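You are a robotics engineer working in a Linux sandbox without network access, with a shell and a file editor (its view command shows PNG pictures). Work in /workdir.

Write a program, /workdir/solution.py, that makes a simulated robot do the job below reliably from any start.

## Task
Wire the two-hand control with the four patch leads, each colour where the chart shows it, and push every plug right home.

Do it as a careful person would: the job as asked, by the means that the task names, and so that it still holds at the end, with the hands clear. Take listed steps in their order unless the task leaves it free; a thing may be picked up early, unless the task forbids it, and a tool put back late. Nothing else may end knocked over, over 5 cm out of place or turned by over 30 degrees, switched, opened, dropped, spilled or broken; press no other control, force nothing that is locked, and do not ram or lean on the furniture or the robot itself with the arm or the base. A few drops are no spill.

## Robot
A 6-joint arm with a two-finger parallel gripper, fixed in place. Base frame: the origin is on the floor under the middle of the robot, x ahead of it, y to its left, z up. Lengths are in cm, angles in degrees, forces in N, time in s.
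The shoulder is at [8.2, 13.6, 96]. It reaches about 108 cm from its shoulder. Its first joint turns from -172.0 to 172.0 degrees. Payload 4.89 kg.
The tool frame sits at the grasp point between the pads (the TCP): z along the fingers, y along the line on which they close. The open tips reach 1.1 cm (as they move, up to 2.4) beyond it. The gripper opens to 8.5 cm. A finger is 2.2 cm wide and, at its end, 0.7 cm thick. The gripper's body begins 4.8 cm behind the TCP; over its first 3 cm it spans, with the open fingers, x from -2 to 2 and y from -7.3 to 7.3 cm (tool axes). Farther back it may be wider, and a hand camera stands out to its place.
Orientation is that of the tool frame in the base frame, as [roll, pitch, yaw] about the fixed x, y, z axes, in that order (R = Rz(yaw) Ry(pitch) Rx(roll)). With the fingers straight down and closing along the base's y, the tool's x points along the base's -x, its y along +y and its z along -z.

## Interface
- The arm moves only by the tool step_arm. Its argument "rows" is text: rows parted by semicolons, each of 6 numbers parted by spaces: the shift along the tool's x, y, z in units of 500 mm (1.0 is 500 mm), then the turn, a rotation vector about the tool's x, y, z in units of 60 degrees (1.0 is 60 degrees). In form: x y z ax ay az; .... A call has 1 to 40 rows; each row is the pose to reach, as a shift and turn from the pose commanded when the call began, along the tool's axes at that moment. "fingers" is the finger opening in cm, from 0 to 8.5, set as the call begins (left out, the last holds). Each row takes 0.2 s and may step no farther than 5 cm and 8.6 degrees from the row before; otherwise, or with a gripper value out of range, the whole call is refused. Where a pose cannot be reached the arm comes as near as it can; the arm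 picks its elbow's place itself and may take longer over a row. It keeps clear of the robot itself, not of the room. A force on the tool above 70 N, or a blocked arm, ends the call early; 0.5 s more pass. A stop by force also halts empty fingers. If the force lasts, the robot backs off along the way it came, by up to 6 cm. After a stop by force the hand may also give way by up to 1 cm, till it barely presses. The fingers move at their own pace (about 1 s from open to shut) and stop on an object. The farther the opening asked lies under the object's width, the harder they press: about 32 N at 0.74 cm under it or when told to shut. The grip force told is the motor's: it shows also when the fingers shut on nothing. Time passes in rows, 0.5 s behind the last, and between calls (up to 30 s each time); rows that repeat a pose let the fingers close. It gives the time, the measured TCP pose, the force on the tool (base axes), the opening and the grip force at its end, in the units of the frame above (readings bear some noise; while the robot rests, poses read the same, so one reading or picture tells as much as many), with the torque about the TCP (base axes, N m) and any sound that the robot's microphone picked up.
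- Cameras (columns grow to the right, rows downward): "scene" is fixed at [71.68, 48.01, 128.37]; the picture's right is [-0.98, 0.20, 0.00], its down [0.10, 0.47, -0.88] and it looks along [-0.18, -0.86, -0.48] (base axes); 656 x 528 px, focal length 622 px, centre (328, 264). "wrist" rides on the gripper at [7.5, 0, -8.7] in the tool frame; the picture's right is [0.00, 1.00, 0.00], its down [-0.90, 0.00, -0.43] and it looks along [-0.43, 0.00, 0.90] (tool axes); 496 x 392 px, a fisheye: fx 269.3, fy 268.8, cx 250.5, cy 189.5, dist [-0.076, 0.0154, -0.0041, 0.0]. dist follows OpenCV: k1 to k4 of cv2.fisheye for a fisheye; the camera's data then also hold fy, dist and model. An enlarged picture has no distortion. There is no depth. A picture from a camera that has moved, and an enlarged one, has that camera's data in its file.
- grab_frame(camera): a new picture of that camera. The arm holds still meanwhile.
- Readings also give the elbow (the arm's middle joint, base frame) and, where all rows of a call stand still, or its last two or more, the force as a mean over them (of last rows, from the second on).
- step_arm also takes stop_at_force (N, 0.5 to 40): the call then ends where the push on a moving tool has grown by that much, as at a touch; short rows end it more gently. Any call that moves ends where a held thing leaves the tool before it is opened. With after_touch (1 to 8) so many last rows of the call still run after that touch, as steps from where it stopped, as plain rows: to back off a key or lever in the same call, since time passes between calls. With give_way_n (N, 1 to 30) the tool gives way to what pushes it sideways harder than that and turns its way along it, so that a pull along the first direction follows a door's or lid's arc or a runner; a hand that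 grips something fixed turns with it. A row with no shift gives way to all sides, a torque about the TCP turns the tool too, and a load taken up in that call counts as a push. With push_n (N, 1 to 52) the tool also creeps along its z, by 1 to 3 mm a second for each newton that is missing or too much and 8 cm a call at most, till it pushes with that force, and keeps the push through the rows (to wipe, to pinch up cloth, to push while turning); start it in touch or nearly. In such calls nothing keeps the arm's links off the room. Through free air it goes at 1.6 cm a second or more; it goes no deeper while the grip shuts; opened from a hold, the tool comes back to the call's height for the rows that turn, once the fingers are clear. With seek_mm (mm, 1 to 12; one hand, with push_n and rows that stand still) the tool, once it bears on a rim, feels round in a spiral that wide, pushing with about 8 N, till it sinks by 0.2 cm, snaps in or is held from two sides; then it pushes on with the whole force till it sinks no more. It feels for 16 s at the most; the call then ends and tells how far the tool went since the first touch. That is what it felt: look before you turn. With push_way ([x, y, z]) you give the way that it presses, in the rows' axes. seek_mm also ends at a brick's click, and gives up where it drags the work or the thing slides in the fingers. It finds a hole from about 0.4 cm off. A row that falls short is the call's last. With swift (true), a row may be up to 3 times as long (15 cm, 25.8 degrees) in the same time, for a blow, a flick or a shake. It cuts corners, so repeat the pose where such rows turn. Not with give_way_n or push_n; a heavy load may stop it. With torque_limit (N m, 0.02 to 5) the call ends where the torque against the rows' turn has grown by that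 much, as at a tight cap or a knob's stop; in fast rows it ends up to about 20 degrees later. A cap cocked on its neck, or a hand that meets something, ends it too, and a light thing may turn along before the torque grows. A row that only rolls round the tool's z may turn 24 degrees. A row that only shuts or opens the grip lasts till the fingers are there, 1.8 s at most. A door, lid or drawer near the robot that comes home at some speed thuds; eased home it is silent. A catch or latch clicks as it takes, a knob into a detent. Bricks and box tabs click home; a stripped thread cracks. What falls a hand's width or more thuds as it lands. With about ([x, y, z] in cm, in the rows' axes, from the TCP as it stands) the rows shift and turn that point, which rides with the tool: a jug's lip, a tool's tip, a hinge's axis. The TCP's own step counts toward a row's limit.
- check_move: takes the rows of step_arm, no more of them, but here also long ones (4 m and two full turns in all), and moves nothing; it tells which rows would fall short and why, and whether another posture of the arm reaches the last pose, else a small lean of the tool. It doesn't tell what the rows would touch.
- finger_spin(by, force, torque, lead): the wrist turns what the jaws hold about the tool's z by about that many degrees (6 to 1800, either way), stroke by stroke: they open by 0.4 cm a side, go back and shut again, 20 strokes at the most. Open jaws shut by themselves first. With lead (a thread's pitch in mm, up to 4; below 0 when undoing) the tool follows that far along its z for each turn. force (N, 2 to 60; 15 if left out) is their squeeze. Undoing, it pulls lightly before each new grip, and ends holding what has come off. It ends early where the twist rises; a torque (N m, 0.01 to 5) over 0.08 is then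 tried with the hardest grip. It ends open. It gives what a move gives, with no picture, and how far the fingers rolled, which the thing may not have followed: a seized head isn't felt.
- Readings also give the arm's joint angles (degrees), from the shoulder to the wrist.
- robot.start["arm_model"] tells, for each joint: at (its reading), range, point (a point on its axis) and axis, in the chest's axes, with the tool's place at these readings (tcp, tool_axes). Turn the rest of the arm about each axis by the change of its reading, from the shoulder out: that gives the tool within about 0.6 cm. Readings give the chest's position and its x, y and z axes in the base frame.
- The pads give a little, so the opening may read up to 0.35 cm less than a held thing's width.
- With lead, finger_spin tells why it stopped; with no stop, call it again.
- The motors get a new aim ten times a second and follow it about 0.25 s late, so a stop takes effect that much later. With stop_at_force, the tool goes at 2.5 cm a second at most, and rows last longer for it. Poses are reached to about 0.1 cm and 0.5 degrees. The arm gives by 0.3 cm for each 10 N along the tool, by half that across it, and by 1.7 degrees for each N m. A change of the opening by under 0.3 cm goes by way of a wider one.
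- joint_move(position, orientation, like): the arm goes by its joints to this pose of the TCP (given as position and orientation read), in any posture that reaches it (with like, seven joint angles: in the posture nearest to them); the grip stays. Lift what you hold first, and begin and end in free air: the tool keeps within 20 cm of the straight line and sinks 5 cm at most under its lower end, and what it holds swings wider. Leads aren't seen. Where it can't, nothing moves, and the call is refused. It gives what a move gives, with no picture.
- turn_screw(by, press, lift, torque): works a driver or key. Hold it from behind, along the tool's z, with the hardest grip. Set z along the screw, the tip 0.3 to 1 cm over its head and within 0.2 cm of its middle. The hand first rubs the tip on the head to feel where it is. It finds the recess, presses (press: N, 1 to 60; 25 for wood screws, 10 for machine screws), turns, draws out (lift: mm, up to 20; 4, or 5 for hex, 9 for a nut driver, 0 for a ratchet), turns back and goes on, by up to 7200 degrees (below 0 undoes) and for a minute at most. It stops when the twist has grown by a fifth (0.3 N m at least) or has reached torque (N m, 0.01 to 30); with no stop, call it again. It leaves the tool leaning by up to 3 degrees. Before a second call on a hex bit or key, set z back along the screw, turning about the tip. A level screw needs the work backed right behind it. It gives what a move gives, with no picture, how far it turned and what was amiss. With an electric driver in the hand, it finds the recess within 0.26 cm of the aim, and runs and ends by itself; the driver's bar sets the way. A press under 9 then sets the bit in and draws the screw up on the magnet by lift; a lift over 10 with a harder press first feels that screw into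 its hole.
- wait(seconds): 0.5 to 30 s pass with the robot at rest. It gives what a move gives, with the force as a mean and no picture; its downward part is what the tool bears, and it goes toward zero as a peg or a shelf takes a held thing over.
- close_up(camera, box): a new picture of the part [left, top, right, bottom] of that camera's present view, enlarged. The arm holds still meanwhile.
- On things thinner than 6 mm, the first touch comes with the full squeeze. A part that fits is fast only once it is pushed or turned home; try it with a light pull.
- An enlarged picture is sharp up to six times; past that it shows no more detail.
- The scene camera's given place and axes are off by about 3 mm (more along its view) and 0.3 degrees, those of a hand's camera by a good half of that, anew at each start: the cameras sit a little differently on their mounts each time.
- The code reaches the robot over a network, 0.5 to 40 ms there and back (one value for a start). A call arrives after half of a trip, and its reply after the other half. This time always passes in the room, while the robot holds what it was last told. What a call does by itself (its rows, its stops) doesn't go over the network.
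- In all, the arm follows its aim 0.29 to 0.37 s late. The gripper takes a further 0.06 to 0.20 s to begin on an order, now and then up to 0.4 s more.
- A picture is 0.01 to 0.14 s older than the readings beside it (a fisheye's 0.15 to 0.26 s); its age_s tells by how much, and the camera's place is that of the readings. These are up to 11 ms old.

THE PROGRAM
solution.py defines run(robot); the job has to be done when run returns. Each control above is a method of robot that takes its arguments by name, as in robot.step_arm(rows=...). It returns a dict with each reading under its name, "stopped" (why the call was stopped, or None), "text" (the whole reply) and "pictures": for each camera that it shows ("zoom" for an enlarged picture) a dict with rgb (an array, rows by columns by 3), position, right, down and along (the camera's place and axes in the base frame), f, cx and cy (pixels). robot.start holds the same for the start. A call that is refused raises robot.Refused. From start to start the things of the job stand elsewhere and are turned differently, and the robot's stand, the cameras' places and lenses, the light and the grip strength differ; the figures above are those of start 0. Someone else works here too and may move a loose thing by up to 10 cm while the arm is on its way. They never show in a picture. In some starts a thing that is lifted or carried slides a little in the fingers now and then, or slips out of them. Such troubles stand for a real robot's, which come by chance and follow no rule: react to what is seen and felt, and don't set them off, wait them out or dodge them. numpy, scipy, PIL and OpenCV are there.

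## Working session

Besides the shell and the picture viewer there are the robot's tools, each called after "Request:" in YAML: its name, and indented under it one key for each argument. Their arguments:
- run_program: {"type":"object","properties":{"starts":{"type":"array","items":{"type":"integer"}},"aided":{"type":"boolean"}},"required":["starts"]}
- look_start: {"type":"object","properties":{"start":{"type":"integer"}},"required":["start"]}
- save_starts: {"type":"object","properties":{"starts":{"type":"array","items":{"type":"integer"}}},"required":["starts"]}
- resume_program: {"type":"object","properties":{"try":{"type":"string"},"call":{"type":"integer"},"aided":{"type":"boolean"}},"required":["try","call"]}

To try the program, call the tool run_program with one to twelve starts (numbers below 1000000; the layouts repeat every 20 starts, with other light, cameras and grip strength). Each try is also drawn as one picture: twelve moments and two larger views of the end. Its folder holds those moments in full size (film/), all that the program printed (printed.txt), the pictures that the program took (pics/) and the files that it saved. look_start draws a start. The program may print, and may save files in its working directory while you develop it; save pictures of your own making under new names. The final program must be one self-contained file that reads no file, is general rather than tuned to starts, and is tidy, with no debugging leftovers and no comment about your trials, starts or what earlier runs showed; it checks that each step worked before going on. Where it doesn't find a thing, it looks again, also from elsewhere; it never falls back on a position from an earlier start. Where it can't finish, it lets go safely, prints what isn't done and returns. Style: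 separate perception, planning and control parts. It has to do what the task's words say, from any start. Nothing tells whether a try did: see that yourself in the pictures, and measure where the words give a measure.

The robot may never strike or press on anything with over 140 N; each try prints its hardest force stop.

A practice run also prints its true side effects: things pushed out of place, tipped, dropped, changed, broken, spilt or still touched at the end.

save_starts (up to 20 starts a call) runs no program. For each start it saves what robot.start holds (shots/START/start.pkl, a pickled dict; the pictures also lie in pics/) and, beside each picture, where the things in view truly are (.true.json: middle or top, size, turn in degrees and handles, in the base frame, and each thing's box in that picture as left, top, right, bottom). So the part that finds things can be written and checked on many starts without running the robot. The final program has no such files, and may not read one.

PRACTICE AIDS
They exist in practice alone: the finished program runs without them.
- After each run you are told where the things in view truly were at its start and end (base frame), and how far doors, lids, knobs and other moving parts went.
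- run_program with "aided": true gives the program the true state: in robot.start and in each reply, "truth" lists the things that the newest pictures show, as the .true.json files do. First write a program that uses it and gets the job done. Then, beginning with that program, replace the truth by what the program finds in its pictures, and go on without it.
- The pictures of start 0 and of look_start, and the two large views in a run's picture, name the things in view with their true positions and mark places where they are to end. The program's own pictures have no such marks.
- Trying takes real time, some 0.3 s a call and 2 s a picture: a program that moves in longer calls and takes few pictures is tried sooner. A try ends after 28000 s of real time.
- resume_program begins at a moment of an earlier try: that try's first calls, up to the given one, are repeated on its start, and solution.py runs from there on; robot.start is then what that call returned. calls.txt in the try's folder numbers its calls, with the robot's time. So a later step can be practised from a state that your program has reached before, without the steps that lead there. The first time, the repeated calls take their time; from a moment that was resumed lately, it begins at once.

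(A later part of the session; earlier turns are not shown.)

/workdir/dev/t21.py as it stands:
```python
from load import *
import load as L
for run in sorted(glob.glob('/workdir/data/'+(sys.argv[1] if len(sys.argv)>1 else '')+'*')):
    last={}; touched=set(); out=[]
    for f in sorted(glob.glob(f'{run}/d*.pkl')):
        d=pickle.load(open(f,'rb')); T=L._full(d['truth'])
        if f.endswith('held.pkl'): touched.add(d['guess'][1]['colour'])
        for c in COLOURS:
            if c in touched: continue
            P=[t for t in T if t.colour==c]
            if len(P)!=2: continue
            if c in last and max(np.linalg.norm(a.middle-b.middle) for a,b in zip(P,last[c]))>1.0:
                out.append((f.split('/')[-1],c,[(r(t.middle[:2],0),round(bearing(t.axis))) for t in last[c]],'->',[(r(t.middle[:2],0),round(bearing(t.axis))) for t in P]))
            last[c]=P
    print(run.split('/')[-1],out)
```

Request:
run_program:
  starts: [103,204,308,413,514,615,717,818,907,1009,1116,1202]
  aided: true

```text
start 103: the program ran to its end; ended at 472 s after 245 calls; force stops 0; side effects: none; picture: runs/021_start103/film.png
truly, at the start (base frame, cm): red patch lead middle [52.4, -18.7, 74.2]; red plug middle [62.9, -24.3, 74.6], turned -133.0 degrees; red plug middle [58.8, -28.7, 74.6], turned -133.0 degrees; yellow patch lead middle [77.3, -21.8, 74.3]; yellow plug middle [87.5, -28.0, 74.6], turned -136.0 degrees; yellow plug middle [83.2, -32.2, 74.6], turned -136.0 degrees; black patch lead middle [29.9, -51.2, 74.3]; black plug middle [40.6, -56.4, 74.6], turned -131.0 degrees; black plug middle [36.7, -61.0, 74.6], turned -132.0 degrees; blue patch lead middle [21.7, -47.2, 74.2]; blue plug middle [31.9, -53.6, 74.6], turned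 -132.0 degrees; blue plug middle [27.3, -57.4, 74.6], turned -138.0 degrees; right hand button middle [51.3, -56.7, 81.6], slid to -0.0 (shut 0.0, open 0.4)
truly, at the end (base frame, cm): red patch lead middle [57.4, -27.3, 76.2]; red plug middle [68.7, -31.9, 78.2], turned -135.0 degrees; red plug middle [62.1, -38.4, 78.2], turned -135.0 degrees; yellow patch lead middle [51.1, -36.9, 77.4]; yellow plug middle [49.1, -51.4, 78.2], turned -135.0 degrees; yellow plug middle [65.5, -35.0, 78.2], turned -135.0 degrees; black patch lead middle [43.2, -41.9, 76.0]; black plug middle [55.6, -44.9, 78.2], turned -135.0 degrees; black plug middle [46.0, -54.5, 78.2], turned -135.0 degrees; blue patch lead middle [49.0, -37.4, 76.3]; blue plug middle [52.5, -48.0, 78.2], turned -135.0 degrees; blue plug middle [59.0, -41.5, 78.2], turned -135.0 degrees; left hand button middle [70.9, -37.2, 81.6], slid to -0.0 (shut 0.0, open 0.4); right hand button middle [51.3, -56.7, 81.6], slid to -0.0 (shut 0.0, open 0.4)
truly, parts that move: right hand button slides from 0 (shut) to 4 (open) mm: -0 at the start, -0 to -0 on the way, -0 at the end; left hand button slides from 0 (shut) to 4 (open) mm: -0 at the start, -0 to -0 on the way, -0 at the end
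Lead blue: the plug slipped out of the fingers.
All eight plugs are right home.
 real 443 cpu 20

start 204: the program ran to its end; ended at 448 s after 236 calls; force stops 0; side effects: none; picture: runs/021_start204/film.png
truly, at the start (base frame, cm): red patch lead middle [46.3, -8.9, 74.3]; red plug middle [57.0, -14.1, 74.6], turned -131.0 degrees; red plug middle [53.1, -18.6, 74.6], turned -131.0 degrees; yellow patch lead middle [64.8, -3.3, 74.3]; yellow plug middle [72.6, -12.5, 74.6], turned -157.0 degrees; yellow plug middle [67.0, -14.8, 74.6], turned -157.0 degrees; black patch lead middle [18.6, -33.0, 74.2]; black plug middle [27.5, -40.9, 74.6], turned -146.0 degrees; black plug middle [22.5, -44.2, 74.6], turned -146.0 degrees; blue patch lead middle [15.5, -58.7, 74.3]; blue plug middle [27.4, -58.7, 74.6], turned -105.0 degrees; blue plug middle [25.8, -64.5, 74.6], turned -105.0 degrees; right hand button middle [37.2, -49.6, 81.6], slid to -0.0 (shut 0.0, open 0.4)
truly, at the end (base frame, cm): red patch lead middle [43.3, -20.2, 76.2]; red plug middle [54.5, -24.8, 78.2], turned -135.0 degrees; red plug middle [48.0, -31.3, 78.2], turned -135.0 degrees; yellow patch lead middle [37.2, -30.2, 77.0]; yellow plug middle [35.0, -44.3, 78.2], turned -135.0 degrees; yellow plug middle [51.4, -27.9, 78.2], turned -135.0 degrees; black patch lead middle [29.1, -34.8, 76.0]; black plug middle [41.5, -37.8, 78.2], turned -135.0 degrees; black plug middle [31.9, -47.4, 78.2], turned -135.0 degrees; blue patch lead middle [34.5, -30.5, 76.5]; blue plug middle [38.4, -40.9, 78.2], turned -135.0 degrees; blue plug middle [44.9, -34.4, 78.2], turned -135.0 degrees; left hand button middle [56.7, -30.1, 81.6], slid to -0.0 (shut 0.0,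 open 0.4); right hand button middle [37.2, -49.6, 81.6], slid to -0.0 (shut 0.0, open 0.4)
truly, parts that move: right hand button slides from 0 (shut) to 4 (open) mm: -0 at the start, -0 to -0 on the way, -0 at the end; left hand button slides from 0 (shut) to 4 (open) mm: -0 at the start, -0 to -0 on the way, -0 at the end
All eight plugs are right home.
 real 427 cpu 18

start 308: the program ran to its end; ended at 449 s after 236 calls; force stops 0; side effects: none; picture: runs/021_start308/film.png
truly, at the start (base frame, cm): red patch lead middle [43.5, -22.2, 74.2]; red plug middle [53.8, -28.1, 74.6], turned -135.0 degrees; red plug middle [49.6, -32.4, 74.6], turned -135.0 degrees; yellow patch lead middle [67.0, -17.9, 74.3]; yellow plug middle [78.2, -22.0, 74.6], turned -124.0 degrees; yellow plug middle [74.8, -26.9, 74.6], turned -124.0 degrees; black patch lead middle [31.8, -37.5, 74.3]; black plug middle [39.0, -47.0, 74.6], turned -158.0 degrees; black plug middle [33.4, -49.3, 74.6], turned -158.0 degrees; blue patch lead middle [20.0, -67.8, 74.3]; blue plug middle [31.9, -67.4, 74.6], turned -103.0 degrees; blue plug middle [30.5, -73.2, 74.6], turned -103.0 degrees; black workpiece middle [76.0, -6.7, 75.2], turned -135.0 degrees; brass thumb nut middle [78.3, 5.4, 75.1], turned -135.0 degrees; silver workpiece middle [82.0, -1.4, 75.2], turned -135.0 degrees; brass thumb nut middle [82.4, 9.5, 75.1], turned -135.0 degrees
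truly, at the end (base frame, cm): red patch lead middle [50.4, -27.2, 76.1]; red plug middle [61.6, -31.9, 78.2], turned -135.0 degrees; red plug middle [55.1, -38.4, 78.2], turned -135.0 degrees; yellow patch lead middle [44.0, -36.9, 77.3]; yellow plug middle [42.1, -51.4, 78.2], turned -135.0 degrees; yellow plug middle [58.5, -35.0, 78.2], turned -135.0 degrees; black patch lead middle [36.2, -41.9, 76.0]; black plug middle [48.6, -44.9, 78.2], turned -135.0 degrees; black plug middle [39.0, -54.5, 78.2], turned -135.0 degrees; blue patch lead middle [41.9, -37.3, 76.5]; blue plug middle [45.5, -48.0, 78.2], turned -135.0 degrees; blue plug middle [52.0, -41.5, 78.2], turned -135.0 degrees; left hand button middle [63.8, -37.2, 81.6], slid to -0.0 (shut 0.0, open 0.4); right hand button middle [44.3, -56.7, 81.6], slid to -0.0 (shut 0.0, open 0.4); wiring chart middle [76.2, -53.2, 87.3], turned -127.0 degrees
truly, parts that move: right hand button slides from 0 (shut) to 4 (open) mm: -0 at the start, -0 to -0 on the way, -0 at the end; left hand button slides from 0 (shut) to 4 (open) mm: -0 at the start, -0 to -0 on the way, -0 at the end
All eight plugs are right home.
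 real 438 cpu 18

start 413: the program ran to its end; ended at 807 s after 474 calls; force stops 0; side effects: none; picture: runs/021_start413/film.png
truly, at the start (base frame, cm): red patch lead middle [70.1, -11.2, 74.3]; red plug middle [75.3, -21.9, 74.6], turned -169.0 degrees; red plug middle [69.5, -23.1, 74.6], turned -169.0 degrees; yellow patch lead middle [83.8, -4.4, 74.3]; yellow plug middle [92.7, -12.3, 74.6], turned -146.0 degrees; yellow plug middle [87.7, -15.6, 74.6], turned -146.0 degrees; black patch lead middle [40.4, -46.2, 74.4]; black plug middle [52.2, -45.9, 74.6], turned -108.0 degrees; black plug middle [50.1, -54.6, 74.6], turned -118.0 degrees; blue patch lead middle [44.3, -56.0, 74.3]; blue plug middle [52.6, -63.9, 74.6], turned -151.0 degrees; blue plug middle [47.9, -67.8, 74.6], turned -150.0 degrees
truly, at the end (base frame, cm): red patch lead middle [68.1, -23.7, 76.2]; red plug middle [79.3, -28.4, 78.2], turned -135.0 degrees; red plug middle [72.8, -34.9, 78.2], turned -135.0 degrees; yellow patch lead middle [61.8, -33.4, 77.4]; yellow plug middle [59.7, -47.9, 78.2], turned -135.0 degrees; yellow plug middle [76.1, -31.5, 78.2], turned -135.0 degrees; black patch lead middle [53.9, -38.3, 76.0]; black plug middle [66.2, -41.4, 78.2], turned -135.0 degrees; black plug middle [56.6, -51.0, 78.2], turned -135.0 degrees; blue patch lead middle [59.7, -33.7, 76.4]; blue plug middle [63.1, -44.5, 78.2], turned -135.0 degrees; blue plug middle [69.6, -38.0, 78.2], turned -135.0 degrees; left hand button middle [81.5, -33.7, 81.6], slid to -0.0 (shut 0.0, open 0.4); right hand button middle [61.9, -53.2, 81.6], slid to -0.0 (shut 0.0, open 0.4)
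truly, parts that move: left hand button slides from 0 (shut) to 4 (open) mm: -0 at the start, -0 to -0 on the way, -0 at the end; right hand button slides from 0 (shut) to 4 (open) mm: -0 at the start, -0 to -0 on the way, -0 at the end
Not done: no plug is right home in sockets [8], counted from the left.
 real 927 cpu 24

start 514: the program ran to its end; ended at 476 s after 237 calls; force stops 0; side effects: none; picture: runs/021_start514/film.png
truly, at the start (base frame, cm): red patch lead middle [57.5, -2.9, 74.3]; red plug middle [68.4, -7.7, 74.6], turned -129.0 degrees; red plug middle [64.6, -12.4, 74.6], turned -129.0 degrees; yellow patch lead middle [85.7, -5.7, 74.3]; yellow plug middle [90.8, -16.5, 74.6], turned -170.0 degrees; yellow plug middle [84.9, -17.6, 74.6], turned -170.0 degrees; black patch lead middle [29.3, -29.0, 74.2]; black plug middle [40.0, -34.2, 74.6], turned -130.0 degrees; black plug middle [36.2, -38.7, 74.6], turned -130.0 degrees; blue patch lead middle [22.3, -53.9, 74.3]; blue plug middle [34.0, -55.9, 74.6], turned -115.0 degrees; blue plug middle [31.5, -61.4, 74.6], turned -115.0 degrees; black workpiece middle [79.6, 3.9, 75.2], turned -135.0 degrees; brass thumb nut middle [81.8, 16.0, 75.1], turned -135.0 degrees; silver workpiece middle [85.6, 9.2, 75.2], turned -135.0 degrees
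truly, at the end (base frame, cm): red patch lead middle [53.9, -16.6, 76.2]; red plug middle [65.1, -21.3, 78.2], turned -135.0 degrees; red plug middle [58.6, -27.8, 78.2], turned -135.0 degrees; yellow patch lead middle [47.6, -26.4, 77.3]; yellow plug middle [45.6, -40.8, 78.2], turned -135.0 degrees; yellow plug middle [62.0, -24.4, 78.2], turned -135.0 degrees; black patch lead middle [39.7, -31.3, 76.0]; black plug middle [52.1, -34.3, 78.2], turned -135.0 degrees; black plug middle [42.5, -43.9, 78.2], turned -135.0 degrees; blue patch lead middle [45.4, -26.8, 76.4]; blue plug middle [49.0, -37.4, 78.2], turned -135.0 degrees; blue plug middle [55.5, -30.9, 78.2], turned -135.0 degrees; right hand button middle [47.8, -46.1, 81.6], slid to -0.0 (shut 0.0, open 0.4); left hand button middle [67.3, -26.6, 81.6], slid to -0.0 (shut 0.0, open 0.4); wiring chart middle [70.9, -51.6, 87.3], turned -140.0 degrees
truly, parts that move: right hand button slides from 0 (shut) to 4 (open) mm: -0 at the start, -0 to -0 on the way, -0 at the end; left hand button slides from 0 (shut) to 4 (open) mm: -0 at the start, -0 to -0 on the way, -0 at the end
All eight plugs are right home.
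 real 466 cpu 18

start 615: the program ran to its end; ended at 465 s after 226 calls; force stops 0; side effects: none; picture: runs/021_start615/film.png
truly, at the start (base frame, cm): red patch lead middle [52.5, -13.1, 74.3]; red plug middle [57.9, -23.7, 74.6], turned -168.0 degrees; red plug middle [52.1, -25.0, 74.6], turned -168.0 degrees; yellow patch lead middle [72.3, -10.2, 74.3]; yellow plug middle [80.5, -18.8, 74.6], turned -151.0 degrees; yellow plug middle [75.2, -21.7, 74.6], turned -151.0 degrees; black patch lead middle [23.3, -38.3, 74.1]; black plug middle [33.9, -43.7, 74.6], turned -131.0 degrees; black plug middle [30.0, -48.1, 74.6], turned -131.0 degrees; blue patch lead middle [19.0, -54.9, 74.3]; blue plug middle [30.4, -58.5, 74.6], turned -122.0 degrees; blue plug middle [27.2, -63.6, 74.6], turned -122.0 degrees; brass thumb nut middle [81.8, 9.0, 75.1], turned -135.0 degrees; black workpiece middle [79.5, -3.2, 75.2], turned -135.0 degrees; silver workpiece middle [85.6, 2.1, 75.2], turned -135.0 degrees; brass thumb nut middle [85.9, 13.1, 75.1], turned -135.0 degrees
truly, at the end (base frame, cm): red patch lead middle [54.0, -23.7, 76.1]; red plug middle [65.1, -28.4, 78.2], turned -135.0 degrees; red plug middle [58.6, -34.9, 78.2], turned -135.0 degrees; yellow patch lead middle [47.6, -33.4, 77.2]; yellow plug middle [45.6, -47.9, 78.2], turned -135.0 degrees; yellow plug middle [62.0, -31.5, 78.2], turned -135.0 degrees; black patch lead middle [39.7, -38.4, 76.0]; black plug middle [52.1, -41.4, 78.2], turned -135.0 degrees; black plug middle [42.5, -51.0, 78.2], turned -135.0 degrees; blue patch lead middle [45.5, -33.7, 76.4]; blue plug middle [49.0, -44.5, 78.2], turned -135.0 degrees; blue plug middle [55.5, -38.0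, 78.2], turned -135.0 degrees; right hand button middle [47.8, -53.2, 81.6], slid to -0.0 (shut 0.0, open 0.4); left hand button middle [67.3, -33.7, 81.6], slid to -0.0 (shut 0.0, open 0.4)
truly, parts that move: left hand button slides from 0 (shut) to 4 (open) mm: -0 at the start, -0 to -0 on the way, -0 at the end; right hand button slides from 0 (shut) to 4 (open) mm: -0 at the start, -0 to -0 on the way, -0 at the end
All eight plugs are right home.
 real 437 cpu 17

start 717: the program ran to its end; ended at 468 s after 237 calls; force stops 0; side effects: none; picture: runs/021_start717/film.png
truly, at the start (base frame, cm): red patch lead middle [55.5, -20.3, 74.1]; red plug middle [66.0, -25.9, 74.6], turned -133.0 degrees; red plug middle [61.9, -30.3, 74.6], turned -133.0 degrees; yellow patch lead middle [71.9, -17.4, 74.3]; yellow plug middle [81.0, -25.0, 74.6], turned -144.0 degrees; yellow plug middle [76.2, -28.5, 74.6], turned -144.0 degrees; black patch lead middle [34.8, -41.4, 74.1]; black plug middle [43.5, -49.6, 74.6], turned -147.0 degrees; black plug middle [38.5, -52.7, 74.6], turned -147.0 degrees; blue patch lead middle [18.5, -69.2, 74.3]; blue plug middle [30.3, -69.9, 74.6], turned -108.0 degrees; blue plug middle [28.5, -75.6, 74.6], turned -108.0 degrees; black workpiece middle [83.1, -13.8, 75.2], turned -135.0 degrees; brass thumb nut middle [85.3, -1.6, 75.1], turned -135.0 degrees
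truly, at the end (base frame, cm): red patch lead middle [57.4, -34.4, 76.0]; red plug middle [68.7, -39.0, 78.2], turned -135.0 degrees; red plug middle [62.2, -45.5, 78.2], turned -135.0 degrees; yellow patch lead middle [51.2, -44.0, 77.2]; yellow plug middle [49.1, -58.5, 78.2], turned -135.0 degrees; yellow plug middle [65.5, -42.1, 78.2], turned -135.0 degrees; black patch lead middle [43.1, -49.1, 76.1]; black plug middle [55.7, -52.0, 78.2], turned -135.0 degrees; black plug middle [46.0, -61.6, 78.2], turned -135.0 degrees; blue patch lead middle [49.1, -44.4, 76.4]; blue plug middle [52.5, -55.1, 78.2], turned -135.0 degrees; blue plug middle [59.0, -48.6, 78.2], turned -135.0 degrees; right hand button middle [51.3, -63.8, 81.6], slid to -0.0 (shut 0.0, open 0.4); left hand button middle [70.9, -44.3, 81.6], slid to -0.0 (shut 0.0, open 0.4)
truly, parts that move: right hand button slides from 0 (shut) to 4 (open) mm: -0 at the start, -0 to -0 on the way, -0 at the end; left hand button slides from 0 (shut) to 4 (open) mm: -0 at the start, -0 to -0 on the way, -0 at the end
All eight plugs are right home.
 real 429 cpu 18

start 818: the program ran to its end; ended at 457 s after 242 calls; force stops 0; side effects: none; picture: runs/021_start818/film.png
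truly, at the start (base frame, cm): red patch lead middle [41.5, -15.1, 74.2]; red plug middle [53.2, -17.2, 74.6], turned -115.0 degrees; red plug middle [50.7, -22.6, 74.6], turned -115.0 degrees; yellow patch lead middle [68.4, -21.2, 74.3]; yellow plug middle [80.1, -19.5, 74.6], turned -95.0 degrees; yellow plug middle [79.6, -25.4, 74.6], turned -95.0 degrees; black patch lead middle [23.8, -41.5, 74.3]; black plug middle [35.6, -42.3, 74.6], turned -108.0 degrees; black plug middle [33.8, -48.1, 74.6], turned -108.0 degrees; blue patch lead middle [20.1, -50.4, 74.3]; blue plug middle [28.7, -58.7, 74.6], turned -149.0 degrees; blue plug middle [23.5, -61.7, 74.6], turned -149.0 degrees; left hand button middle [63.8, -30.1, 81.6], slid to -0.0 (shut 0.0, open 0.4); right hand button middle [44.3, -49.6, 81.6], slid to -0.0 (shut 0.0, open 0.4)
truly, at the end (base frame, cm): red patch lead middle [50.4, -20.2, 76.2]; red plug middle [61.6, -24.8, 78.2], turned -135.0 degrees; red plug middle [55.1, -31.3, 78.2], turned -135.0 degrees; yellow patch lead middle [44.0, -30.0, 77.3]; yellow plug middle [42.1, -44.3, 78.2], turned -135.0 degrees; yellow plug middle [58.5, -27.9, 78.2], turned -135.0 degrees; black patch lead middle [36.2, -34.8, 76.0]; black plug middle [48.6, -37.8, 78.2], turned -135.0 degrees; black plug middle [38.9, -47.4, 78.2], turned -135.0 degrees; blue patch lead middle [41.8, -30.4, 76.4]; blue plug middle [45.5, -40.9, 78.2], turned -135.0 degrees; blue plug middle [52.0, -34.4, 78.2], turned -135.0 degrees; right hand button middle [44.3, -49.6, 81.6], slid to -0.0 (shut 0.0, open 0.4); left hand button middle [63.8, -30.1, 81.6], slid to -0.0 (shut 0.0, open 0.4); wiring chart middle [56.9, -62.4, 87.3], turned -134.0 degrees
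truly, parts that move: left hand button slides from 0 (shut) to 4 (open) mm: -0 at the start, -0 to -0 on the way, -0 at the end; right hand button slides from 0 (shut) to 4 (open) mm: -0 at the start, -0 to -0 on the way, -0 at the end
All eight plugs are right home.
 real 440 cpu 18

start 907: the program ran to its end; ended at 521 s after 256 calls; force stops 0; side effects: none; picture: runs/021_start907/film.png
truly, at the start (base frame, cm): red patch lead middle [72.9, -7.5, 74.3]; red plug middle [81.4, -15.8, 74.6], turned -149.0 degrees; red plug middle [76.2, -18.9, 74.6], turned -149.0 degrees; yellow patch lead middle [82.6, -13.1, 74.3]; yellow plug middle [91.2, -18.3, 74.6], turned -114.0 degrees; yellow plug middle [88.7, -23.7, 74.6], turned -114.0 degrees; black patch lead middle [33.8, -37.9, 74.2]; black plug middle [43.3, -45.0, 74.6], turned -141.0 degrees; black plug middle [38.7, -48.7, 74.6], turned -141.0 degrees; blue patch lead middle [33.8, -50.9, 74.3]; blue plug middle [40.4, -60.8, 74.6], turned -162.0 degrees; blue plug middle [34.7, -62.7, 74.6], turned -162.0 degrees; left hand button middle [77.9, -30.1, 81.6], slid to -0.0 (shut 0.0, open 0.4); right hand button middle [58.4, -49.7, 81.6], slid to -0.0 (shut 0.0, open 0.4); wiring chart middle [73.9, -62.0, 87.3], turned -137.0 degrees
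truly, at the end (base frame, cm): red patch lead middle [64.5, -20.2, 76.2]; red plug middle [75.7, -24.8, 78.2], turned -135.0 degrees; red plug middle [69.2, -31.3, 78.2], turned -135.0 degrees; yellow patch lead middle [58.4, -30.2, 78.1]; yellow plug middle [56.2, -44.3, 78.2], turned -134.0 degrees; yellow plug middle [72.6, -28.0, 78.2], turned -135.0 degrees; black patch lead middle [50.5, -34.7, 76.0]; black plug middle [62.7, -37.8, 78.2], turned -135.0 degrees; black plug middle [53.1, -47.4, 78.2], turned -135.0 degrees; blue patch lead middle [56.2, -30.1, 76.4]; blue plug middle [59.6, -40.9, 78.2], turned -135.0 degrees; blue plug middle [66.1, -34.5, 78.2], turned -135.0 degrees; left hand button middle [77.9, -30.1, 81.6], slid to -0.0 (shut 0.0, open 0.4); right hand button middle [58.4, -49.7, 81.6], slid to -0.0 (shut 0.0, open 0.4); wiring chart middle [73.9, -62.0, 87.3], turned -137.0 degrees
truly, parts that move: left hand button slides from 0 (shut) to 4 (open) mm: -0 at the start, -0 to -0 on the way, -0 at the end; right hand button slides from 0 (shut) to 4 (open) mm: -0 at the start, -0 to -0 on the way, -0 at the end
Lead yellow: the plug has slid in the fingers.
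All eight plugs are right home.
 real 538 cpu 23

start 1009: the program ran to its end; ended at 465 s after 239 calls; force stops 0; side effects: none; picture: runs/021_start1009/film.png
truly, at the start (base frame, cm): red patch lead middle [49.3, -5.4, 74.1]; red plug middle [58.9, -12.5, 74.6], turned -141.0 degrees; red plug middle [54.3, -16.2, 74.6], turned -141.0 degrees; yellow patch lead middle [64.3, -3.4, 74.3]; yellow plug middle [74.8, -8.9, 74.6], turned -132.0 degrees; yellow plug middle [70.8, -13.3, 74.6], turned -132.0 degrees; black patch lead middle [19.0, -33.7, 73.9]; black plug middle [28.3, -41.0, 74.6], turned -143.0 degrees; black plug middle [23.5, -44.6, 74.6], turned -143.0 degrees; blue patch lead middle [26.0, -50.2, 74.3]; blue plug middle [36.2, -56.9, 74.6], turned -151.0 degrees; blue plug middle [31.0, -59.8, 74.6], turned -151.0 degrees; left hand button middle [63.8, -30.1, 81.6], slid to -0.0 (shut 0.0, open 0.4); right hand button middle [44.3, -49.6, 81.6], slid to -0.0 (shut 0.0, open 0.4); wiring chart middle [76.0, -52.8, 87.3], turned -152.0 degrees
truly, at the end (base frame, cm): red patch lead middle [50.4, -20.2, 76.2]; red plug middle [61.6, -24.8, 78.2], turned -135.0 degrees; red plug middle [55.1, -31.3, 78.2], turned -135.0 degrees; yellow patch lead middle [44.1, -29.9, 77.5]; yellow plug middle [42.1, -44.3, 78.2], turned -135.0 degrees; yellow plug middle [58.5, -27.9, 78.2], turned -135.0 degrees; black patch lead middle [36.3, -34.6, 76.1]; black plug middle [48.6, -37.8, 78.2], turned -135.0 degrees; black plug middle [39.0, -47.4, 78.2], turned -135.0 degrees; blue patch lead middle [40.3, -32.0, 77.1]; blue plug middle [52.0, -34.4, 78.2], turned 45.0 degrees; blue plug middle [45.5, -40.9, 78.2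], turned -135.0 degrees; right hand button middle [44.3, -49.6, 81.6], slid to -0.0 (shut 0.0, open 0.4); left hand button middle [63.8, -30.1, 81.6], slid to -0.0 (shut 0.0, open 0.4)
truly, parts that move: left hand button slides from 0 (shut) to 4 (open) mm: -0 at the start, -0 to -0 on the way, -0 at the end; right hand button slides from 0 (shut) to 4 (open) mm: -0 at the start, -0 to -0 on the way, -0 at the end
All eight plugs are right home.
 real 468 cpu 19

start 1116: the program ran to its end; ended at 479 s after 235 calls; force stops 0; side effects: none; picture: runs/021_start1116/film.png
truly, at the start (base frame, cm): red patch lead middle [62.4, -10.2, 74.3]; red plug middle [70.1, -19.3, 74.6], turned -154.0 degrees; red plug middle [64.7, -21.9, 74.6], turned -154.0 degrees; yellow patch lead middle [78.4, -17.3, 74.3]; yellow plug middle [88.3, -24.0, 74.6], turned -139.0 degrees; yellow plug middle [83.8, -27.9, 74.6], turned -139.0 degrees; black patch lead middle [27.6, -38.6, 74.3]; black plug middle [34.8, -48.0, 74.6], turned -157.0 degrees; black plug middle [29.3, -50.3, 74.6], turned -157.0 degrees; blue patch lead middle [24.8, -62.9, 74.3]; blue plug middle [34.5, -69.8, 74.6], turned -140.0 degrees; blue plug middle [29.9, -73.6, 74.6], turned -140.0 degrees; right hand button middle [47.8, -53.2, 81.6], slid to -0.0 (shut 0.0, open 0.4)
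truly, at the end (base frame, cm): red patch lead middle [53.9, -23.7, 76.1]; red plug middle [65.1, -28.4, 78.2], turned -135.0 degrees; red plug middle [58.6, -34.9, 78.2], turned -135.0 degrees; yellow patch lead middle [47.6, -33.4, 77.2]; yellow plug middle [45.6, -47.9, 78.2], turned -135.0 degrees; yellow plug middle [62.0, -31.5, 78.2], turned -135.0 degrees; black patch lead middle [39.7, -38.3, 76.0]; black plug middle [52.1, -41.4, 78.2], turned -135.0 degrees; black plug middle [42.5, -51.0, 78.2], turned -135.0 degrees; blue patch lead middle [45.6, -33.7, 76.4]; blue plug middle [49.0, -44.5, 78.2], turned -135.0 degrees; blue plug middle [55.5, -38.0, 78.2], turned -135.0 degrees; right hand button middle [47.8, -53.2, 81.6], slid to -0.0 (shut 0.0, open 0.4); left hand button middle [67.3, -33.7, 81.6], slid to -0.0 (shut 0.0, open 0.4); wiring chart middle [67.4, -58.7, 87.3], turned -139.0 degrees
truly, parts that move: right hand button slides from 0 (shut) to 4 (open) mm: -0 at the start, -0 to -0 on the way, -0 at the end; left hand button slides from 0 (shut) to 4 (open) mm: -0 at the start, -0 to -0 on the way, -0 at the end
All eight plugs are right home.
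 real 453 cpu 18

start 1202: the program ran to its end; ended at 464 s after 235 calls; force stops 0; side effects: none; picture: runs/021_start1202/film.png
truly, at the start (base frame, cm): red patch lead middle [45.3, -5.1, 74.2]; red plug middle [55.3, -11.6, 74.6], turned -138.0 degrees; red plug middle [50.9, -15.6, 74.6], turned -138.0 degrees; yellow patch lead middle [78.9, -4.3, 74.3]; yellow plug middle [85.0, -14.8, 74.6], turned -169.0 degrees; yellow plug middle [79.1, -15.9, 74.6], turned -169.0 degrees; black patch lead middle [28.3, -24.9, 74.3]; black plug middle [37.6, -32.3, 74.6], turned -143.0 degrees; black plug middle [32.7, -35.9, 74.6], turned -143.0 degrees; blue patch lead middle [13.3, -52.2, 74.3]; blue plug middle [25.2, -52.6, 74.6], turned -107.0 degrees; blue plug middle [23.5, -58.3, 74.6], turned -107.0 degrees; right hand button middle [44.3, -42.6, 81.6], slid to -0.0 (shut 0.0, open 0.4); wiring chart middle [64.4, -53.0, 87.3], turned -119.0 degrees; left hand button middle [63.8, -23.1, 81.6], slid to -0.0 (shut 0.0, open 0.4)
truly, at the end (base frame, cm): red patch lead middle [50.4, -13.1, 76.2]; red plug middle [61.6, -17.7, 78.2], turned -135.0 degrees; red plug middle [55.1, -24.3, 78.2], turned -135.0 degrees; yellow patch lead middle [44.1, -22.9, 77.2]; yellow plug middle [42.1, -37.3, 78.2], turned -135.0 degrees; yellow plug middle [58.5, -20.9, 78.2], turned -135.0 degrees; black patch lead middle [36.2, -27.7, 76.0]; black plug middle [48.6, -30.8, 78.2], turned -135.0 degrees; black plug middle [39.0, -40.4, 78.2], turned -135.0 degrees; blue patch lead middle [42.0, -23.2, 76.4]; blue plug middle [45.5, -33.9, 78.2], turned -135.0 degrees; blue plug middle [52.0, -27.4, 78.2], turned -135.0 degrees; left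 hand button middle [63.8, -23.1, 81.6], slid to -0.0 (shut 0.0, open 0.4); right hand button middle [44.3, -42.6, 81.6], slid to -0.0 (shut 0.0, open 0.4); wiring chart middle [64.4, -53.0, 87.3], turned -119.0 degrees
truly, parts that move: right hand button slides from 0 (shut) to 4 (open) mm: -0 at the start, -0 to -0 on the way, -0 at the end; left hand button slides from 0 (shut) to 4 (open) mm: -0 at the start, -0 to -0 on the way, -0 at the end
All eight plugs are right home.
 real 447 cpu 18
```

```bash
cd /workdir; python3 dev/sum.py 021 | awk '/^==/{n=0} n++<8' | cut -c1-150; cd dev; python3 t21.py 02 | grep -v "\[\]$" | cut -c1-250
```

```text
== 021_start103 surveys 13 loose 9 miss 0 regrip 0 lay 0
   [123 227s] grasp (3.1, 2.6, True, [-0.0, 0.0, 2.4], [0.34, 0.1, -0.93])
   [129 235s] !! stopped in row 7: the held thing left the tool; the commanded pose is now the measured one None
   Lead blue: the plug slipped out of the fingers.
== 021_start204 surveys 10 loose 8 miss 0 regrip 0 lay 0
== 021_start308 surveys 10 loose 8 miss 0 regrip 0 lay 0
== 021_start413 surveys 10 loose 8 miss 2 regrip 27 lay 0
   [42 74s] regrip
   [59 106s] held False black c[-5.88, -15.96, 4.15] h-0 s5.6 ERR[0.03, 0.09, 0.01] dh-0 ds5.6 0.86/1 moved [-0.3, 0.07, -0.38] w 1.3
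   [63 112s] press False [0.06, -15.92, 4.03] w 1.3 ], [-0.46, -15.92, 4.1], [0.06, -15.92, 4.03]]
   [69 120s] press False [-0.01, -15.98, 4.09] w 1.3  [-0.41, -15.91, 4.12], [-0.01, -15.98, 4.09]]
   [71 121s] held True black c[-6.03, -15.98, 3.97] h0 s-3.1 ERR[-0.12, 0.06, -0.17] dh1 ds-0.1 0.98/1 moved [0.09, -0.03, 0.24] w 1.3
   [75 125s] !! stopped in row 3: it sank and bears again, or is held from two sides; the commanded pose is now the measured one snap
   [83 143s] regrip
== 021_start514 surveys 12 loose 8 miss 0 regrip 0 lay 0
   [158 301s] held False blue c[-9.37, -24.25, 0.65] h-49 s-0.5 ERR[-0.17, -0.23, 0.01] dh-0 ds-0.5 1.0/1 moved [0.02, -0.24, 0.05] w 1.23
== 021_start615 surveys 10 loose 8 miss 0 regrip 0 lay 0
== 021_start717 surveys 10 loose 8 miss 0 regrip 0 lay 0
== 021_start818 surveys 12 loose 8 miss 1 regrip 0 lay 0
   [162 308s] press False [0.0, 2.53, 4.33] w 1.25 4.17], [-0.43, 2.47, 4.28], [0.0, 2.53, 4.33]]
== 021_start907 surveys 13 loose 10 miss 0 regrip 0 lay 1
   [122 231s] grasp (7.8, 1.9, True, [-0.47, 0.0, 2.62], [0.22, -0.31, -0.92])
   [126 237s] grasp (8.3, 3.3, False, [-1.0, 0.31, 2.91], [0.37, -0.33, -0.87])
   [209 439s] held False yellow c[-6.2, -11.64, 4.31] h-1 s11.8 ERR[-0.08, 0.09, 0.17] dh-9 ds-19.2 1.0/1 moved [0.33, -0.06, -0.75] w 1.27
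   Lead yellow: the plug has slid in the fingers.
   [209 439s] laydown [-12.0, -10.0, 3.0]
== 021_start1009 surveys 10 loose 9 miss 0 regrip 0 lay 0
   [120 222s] grasp None
   [150 284s] grasp (3.1, 1.9, True, [-0.5, 0.0, 2.16], [0.11, 0.16, -0.98])
   [210 427s] held False yellow c[-5.95, -11.67, 4.28] h0 s2.4 ERR[0.28, -0.17, 0.02] dh0 ds1.4 1.0/1 moved [-0.25, -0.05, -0.13] w 1.25
== 021_start1116 surveys 12 loose 8 miss 0 regrip 0 lay 0
== 021_start1202 surveys 12 loose 8 miss 0 regrip 0 lay 0
021_start103 [('d0083_held.pkl', 'blue', [([-13.0, -25.0], 3), ([-13.0, -31.0], -3)], '->', [([-14.0, -17.0], 32), ([-13.0, -31.0], -2)])]
```

```bash
cd /workdir; ls; wc -l src/*; cat mk.sh; cat src/1_head.py
```

```text
clean.py
data
dev
mk.sh
pics
runs
shots
solution.py
src
start0
v
  133 src/1_head.py
  487 src/2_perception.py
  294 src/3_planning.py
  490 src/4_control.py
 1404 total
cd /workdir; cat src/1_head.py src/2_perception.py src/3_planning.py src/4_control.py > clean.py
if [ "$1" = clean ]; then cp clean.py solution.py; else cat clean.py dev/hooks.py > solution.py; fi; python3 -c "import solution"
"""Wire the two-hand control with its four patch leads, as the chart shows.

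Lengths are in cm, angles in degrees and forces in N.  Once the control panel is
found, everything is in the panel frame: the origin lies on the bench under the
middle of the socket face, x points into that face, y to the left and z up.
"""
import contextlib
import itertools
from dataclasses import dataclass

import cv2
import numpy as np
from scipy import ndimage
from scipy.optimize import least_squares
from scipy.spatial.transform import Rotation

X, Y, Z = np.eye(3)
COLOURS = ("red", "yellow", "blue", "black")

# The panel.  Sockets are numbered from left to right, as on the chart.
SOCKETS = np.array([[0.0, y, 4.2] for y in (16.0, 11.6, 6.8, 2.4, -2.4, -6.8, -11.6, -16.0)])
SOCKET_RADIUS = 0.73
BUTTON_SPAN, BUTTON_RADIUS = 27.6, 1.1
BUTTONS_MIDDLE = np.array([4.5, 0.0, 7.8])

# Fixed parts of the workplace, each as the low and the high corner of a box.
PANEL = np.array([[0.0, -18.4, 0.0], [7.5, 18.4, 7.0]])
PANEL_FITTINGS = np.array([[2.5, -15.5, 7.0], [6.5, 15.5, 9.6]])
RAIL = np.array([[1.7, -22.5, 0.0], [5.8, 22.5, 2.2]])
SILL = np.array([[-150.0, -60.0, 22.5], [0.0, -45.0, 26.5]])
WALL = np.array([[-150.0, -90.0, -80.0], [60.0, -51.0, 150.0]])     # with the window's frame
BENCH_EDGE = -23.0

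# The chart: a board that leans back, with a row of eight coloured dots.
CHART_DOT_HEIGHT, CHART_DOT_RADIUS = 14.5, 0.8
CHART_WIDTH, CHART_LENGTH, CHART_LEAN = 42.0, 29.7, 28.0
CHART_BEHIND = 23.0

# A plug, measured along its axis from the front of its body.
PLUG_RADIUS, PIN_LENGTH = 0.65, 1.8
PLUG_SIDES = {"body": ((-3.15, 0.65), (-0.2, 0.65), 14),        # (place, radius) twice, samples
              "shoulder": ((-3.55, 0.52), (-3.25, 0.63), 5),
              "boot": ((-4.5, 0.28), (-3.8, 0.385), 7)}
PLUG_RIMS = {"front": (-0.1, 0.65, 1, (26, 34, 42, 50, 58)),    # place, radius, facing, sample angles
             "back": (-3.6, 0.5, -1, (62, 68)),
             "end": (-4.6, 0.27, -1, (54, 62))}
GRIP_PLACE = -2.0

# The hand, in the tool frame.
FINGER_REACH, FINGER_HALF_WIDTH, FINGER_THICKNESS = 2.38, 1.1, 0.7
OPENING = 2.6
ARM_RADIUS = 4.0


# ======================================================================================
# Geometry
# ======================================================================================

def unit(vector):
    vector = np.asarray(vector, float)
    return vector / np.maximum(np.linalg.norm(vector, axis=-1, keepdims=True), 1e-12)


def turn(rotation_vector):
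    """Matrix of a rotation vector given in degrees."""
    return Rotation.from_rotvec(np.asarray(rotation_vector, float), degrees=True).as_matrix()


def bearing(vector):
    return float(np.degrees(np.arctan2(vector[1], vector[0])))


def hand_axes(heading=0.0, pitch=0.0, roll=0.0):
    """Tool axes with the fingers down and the camera on the side away from `heading`.

    A positive pitch points the fingers ahead, a positive roll points them to the left.
    """
    return turn(heading * Z) @ turn(roll * X) @ turn(-pitch * Y) @ np.diag([-1.0, 1.0, -1.0])


def box_distance(points, box):
    return np.linalg.norm(np.maximum(np.maximum(box[0] - points, points - box[1]), 0), axis=-1)


@dataclass
class Pose:
    place: np.ndarray
    axes: np.ndarray

    def __call__(self, points):
        return np.asarray(points, float) @ self.axes.T + self.place

    def __matmul__(self, other):
        return Pose(self(other.place), self.axes @ other.axes)

    def inverse(self):
        return Pose(-self.place @ self.axes, self.axes.T)

    def shifted(self, shift):
        return Pose(self.place + shift, self.axes)

    def turn_to(self, other):
        """Rotation vector, in this pose's axes, that leads to the other's axes."""
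        return Rotation.from_matrix(self.axes.T @ other.axes).as_rotvec(degrees=True)

    def towards(self, other, share):
        return Pose(self.place + share * (other.place - self.place),
                    self.axes @ turn(share * self.turn_to(other)))


IDENTITY = Pose(np.zeros(3), np.eye(3))


@dataclass
class Plug:
    colour: str
    front: np.ndarray       # where the pin leaves the body
    axis: np.ndarray        # the way the pin points

    def at(self, place):
        return self.front + np.multiply.outer(place, self.axis)

    @property
    def middle(self):
        return self.at(GRIP_PLACE)

    @property
    def tip(self):
        return self.at(PIN_LENGTH)

    def carried(self, pose):
        return Plug(self.colour, pose(self.front), pose.axes @ self.axis)
```

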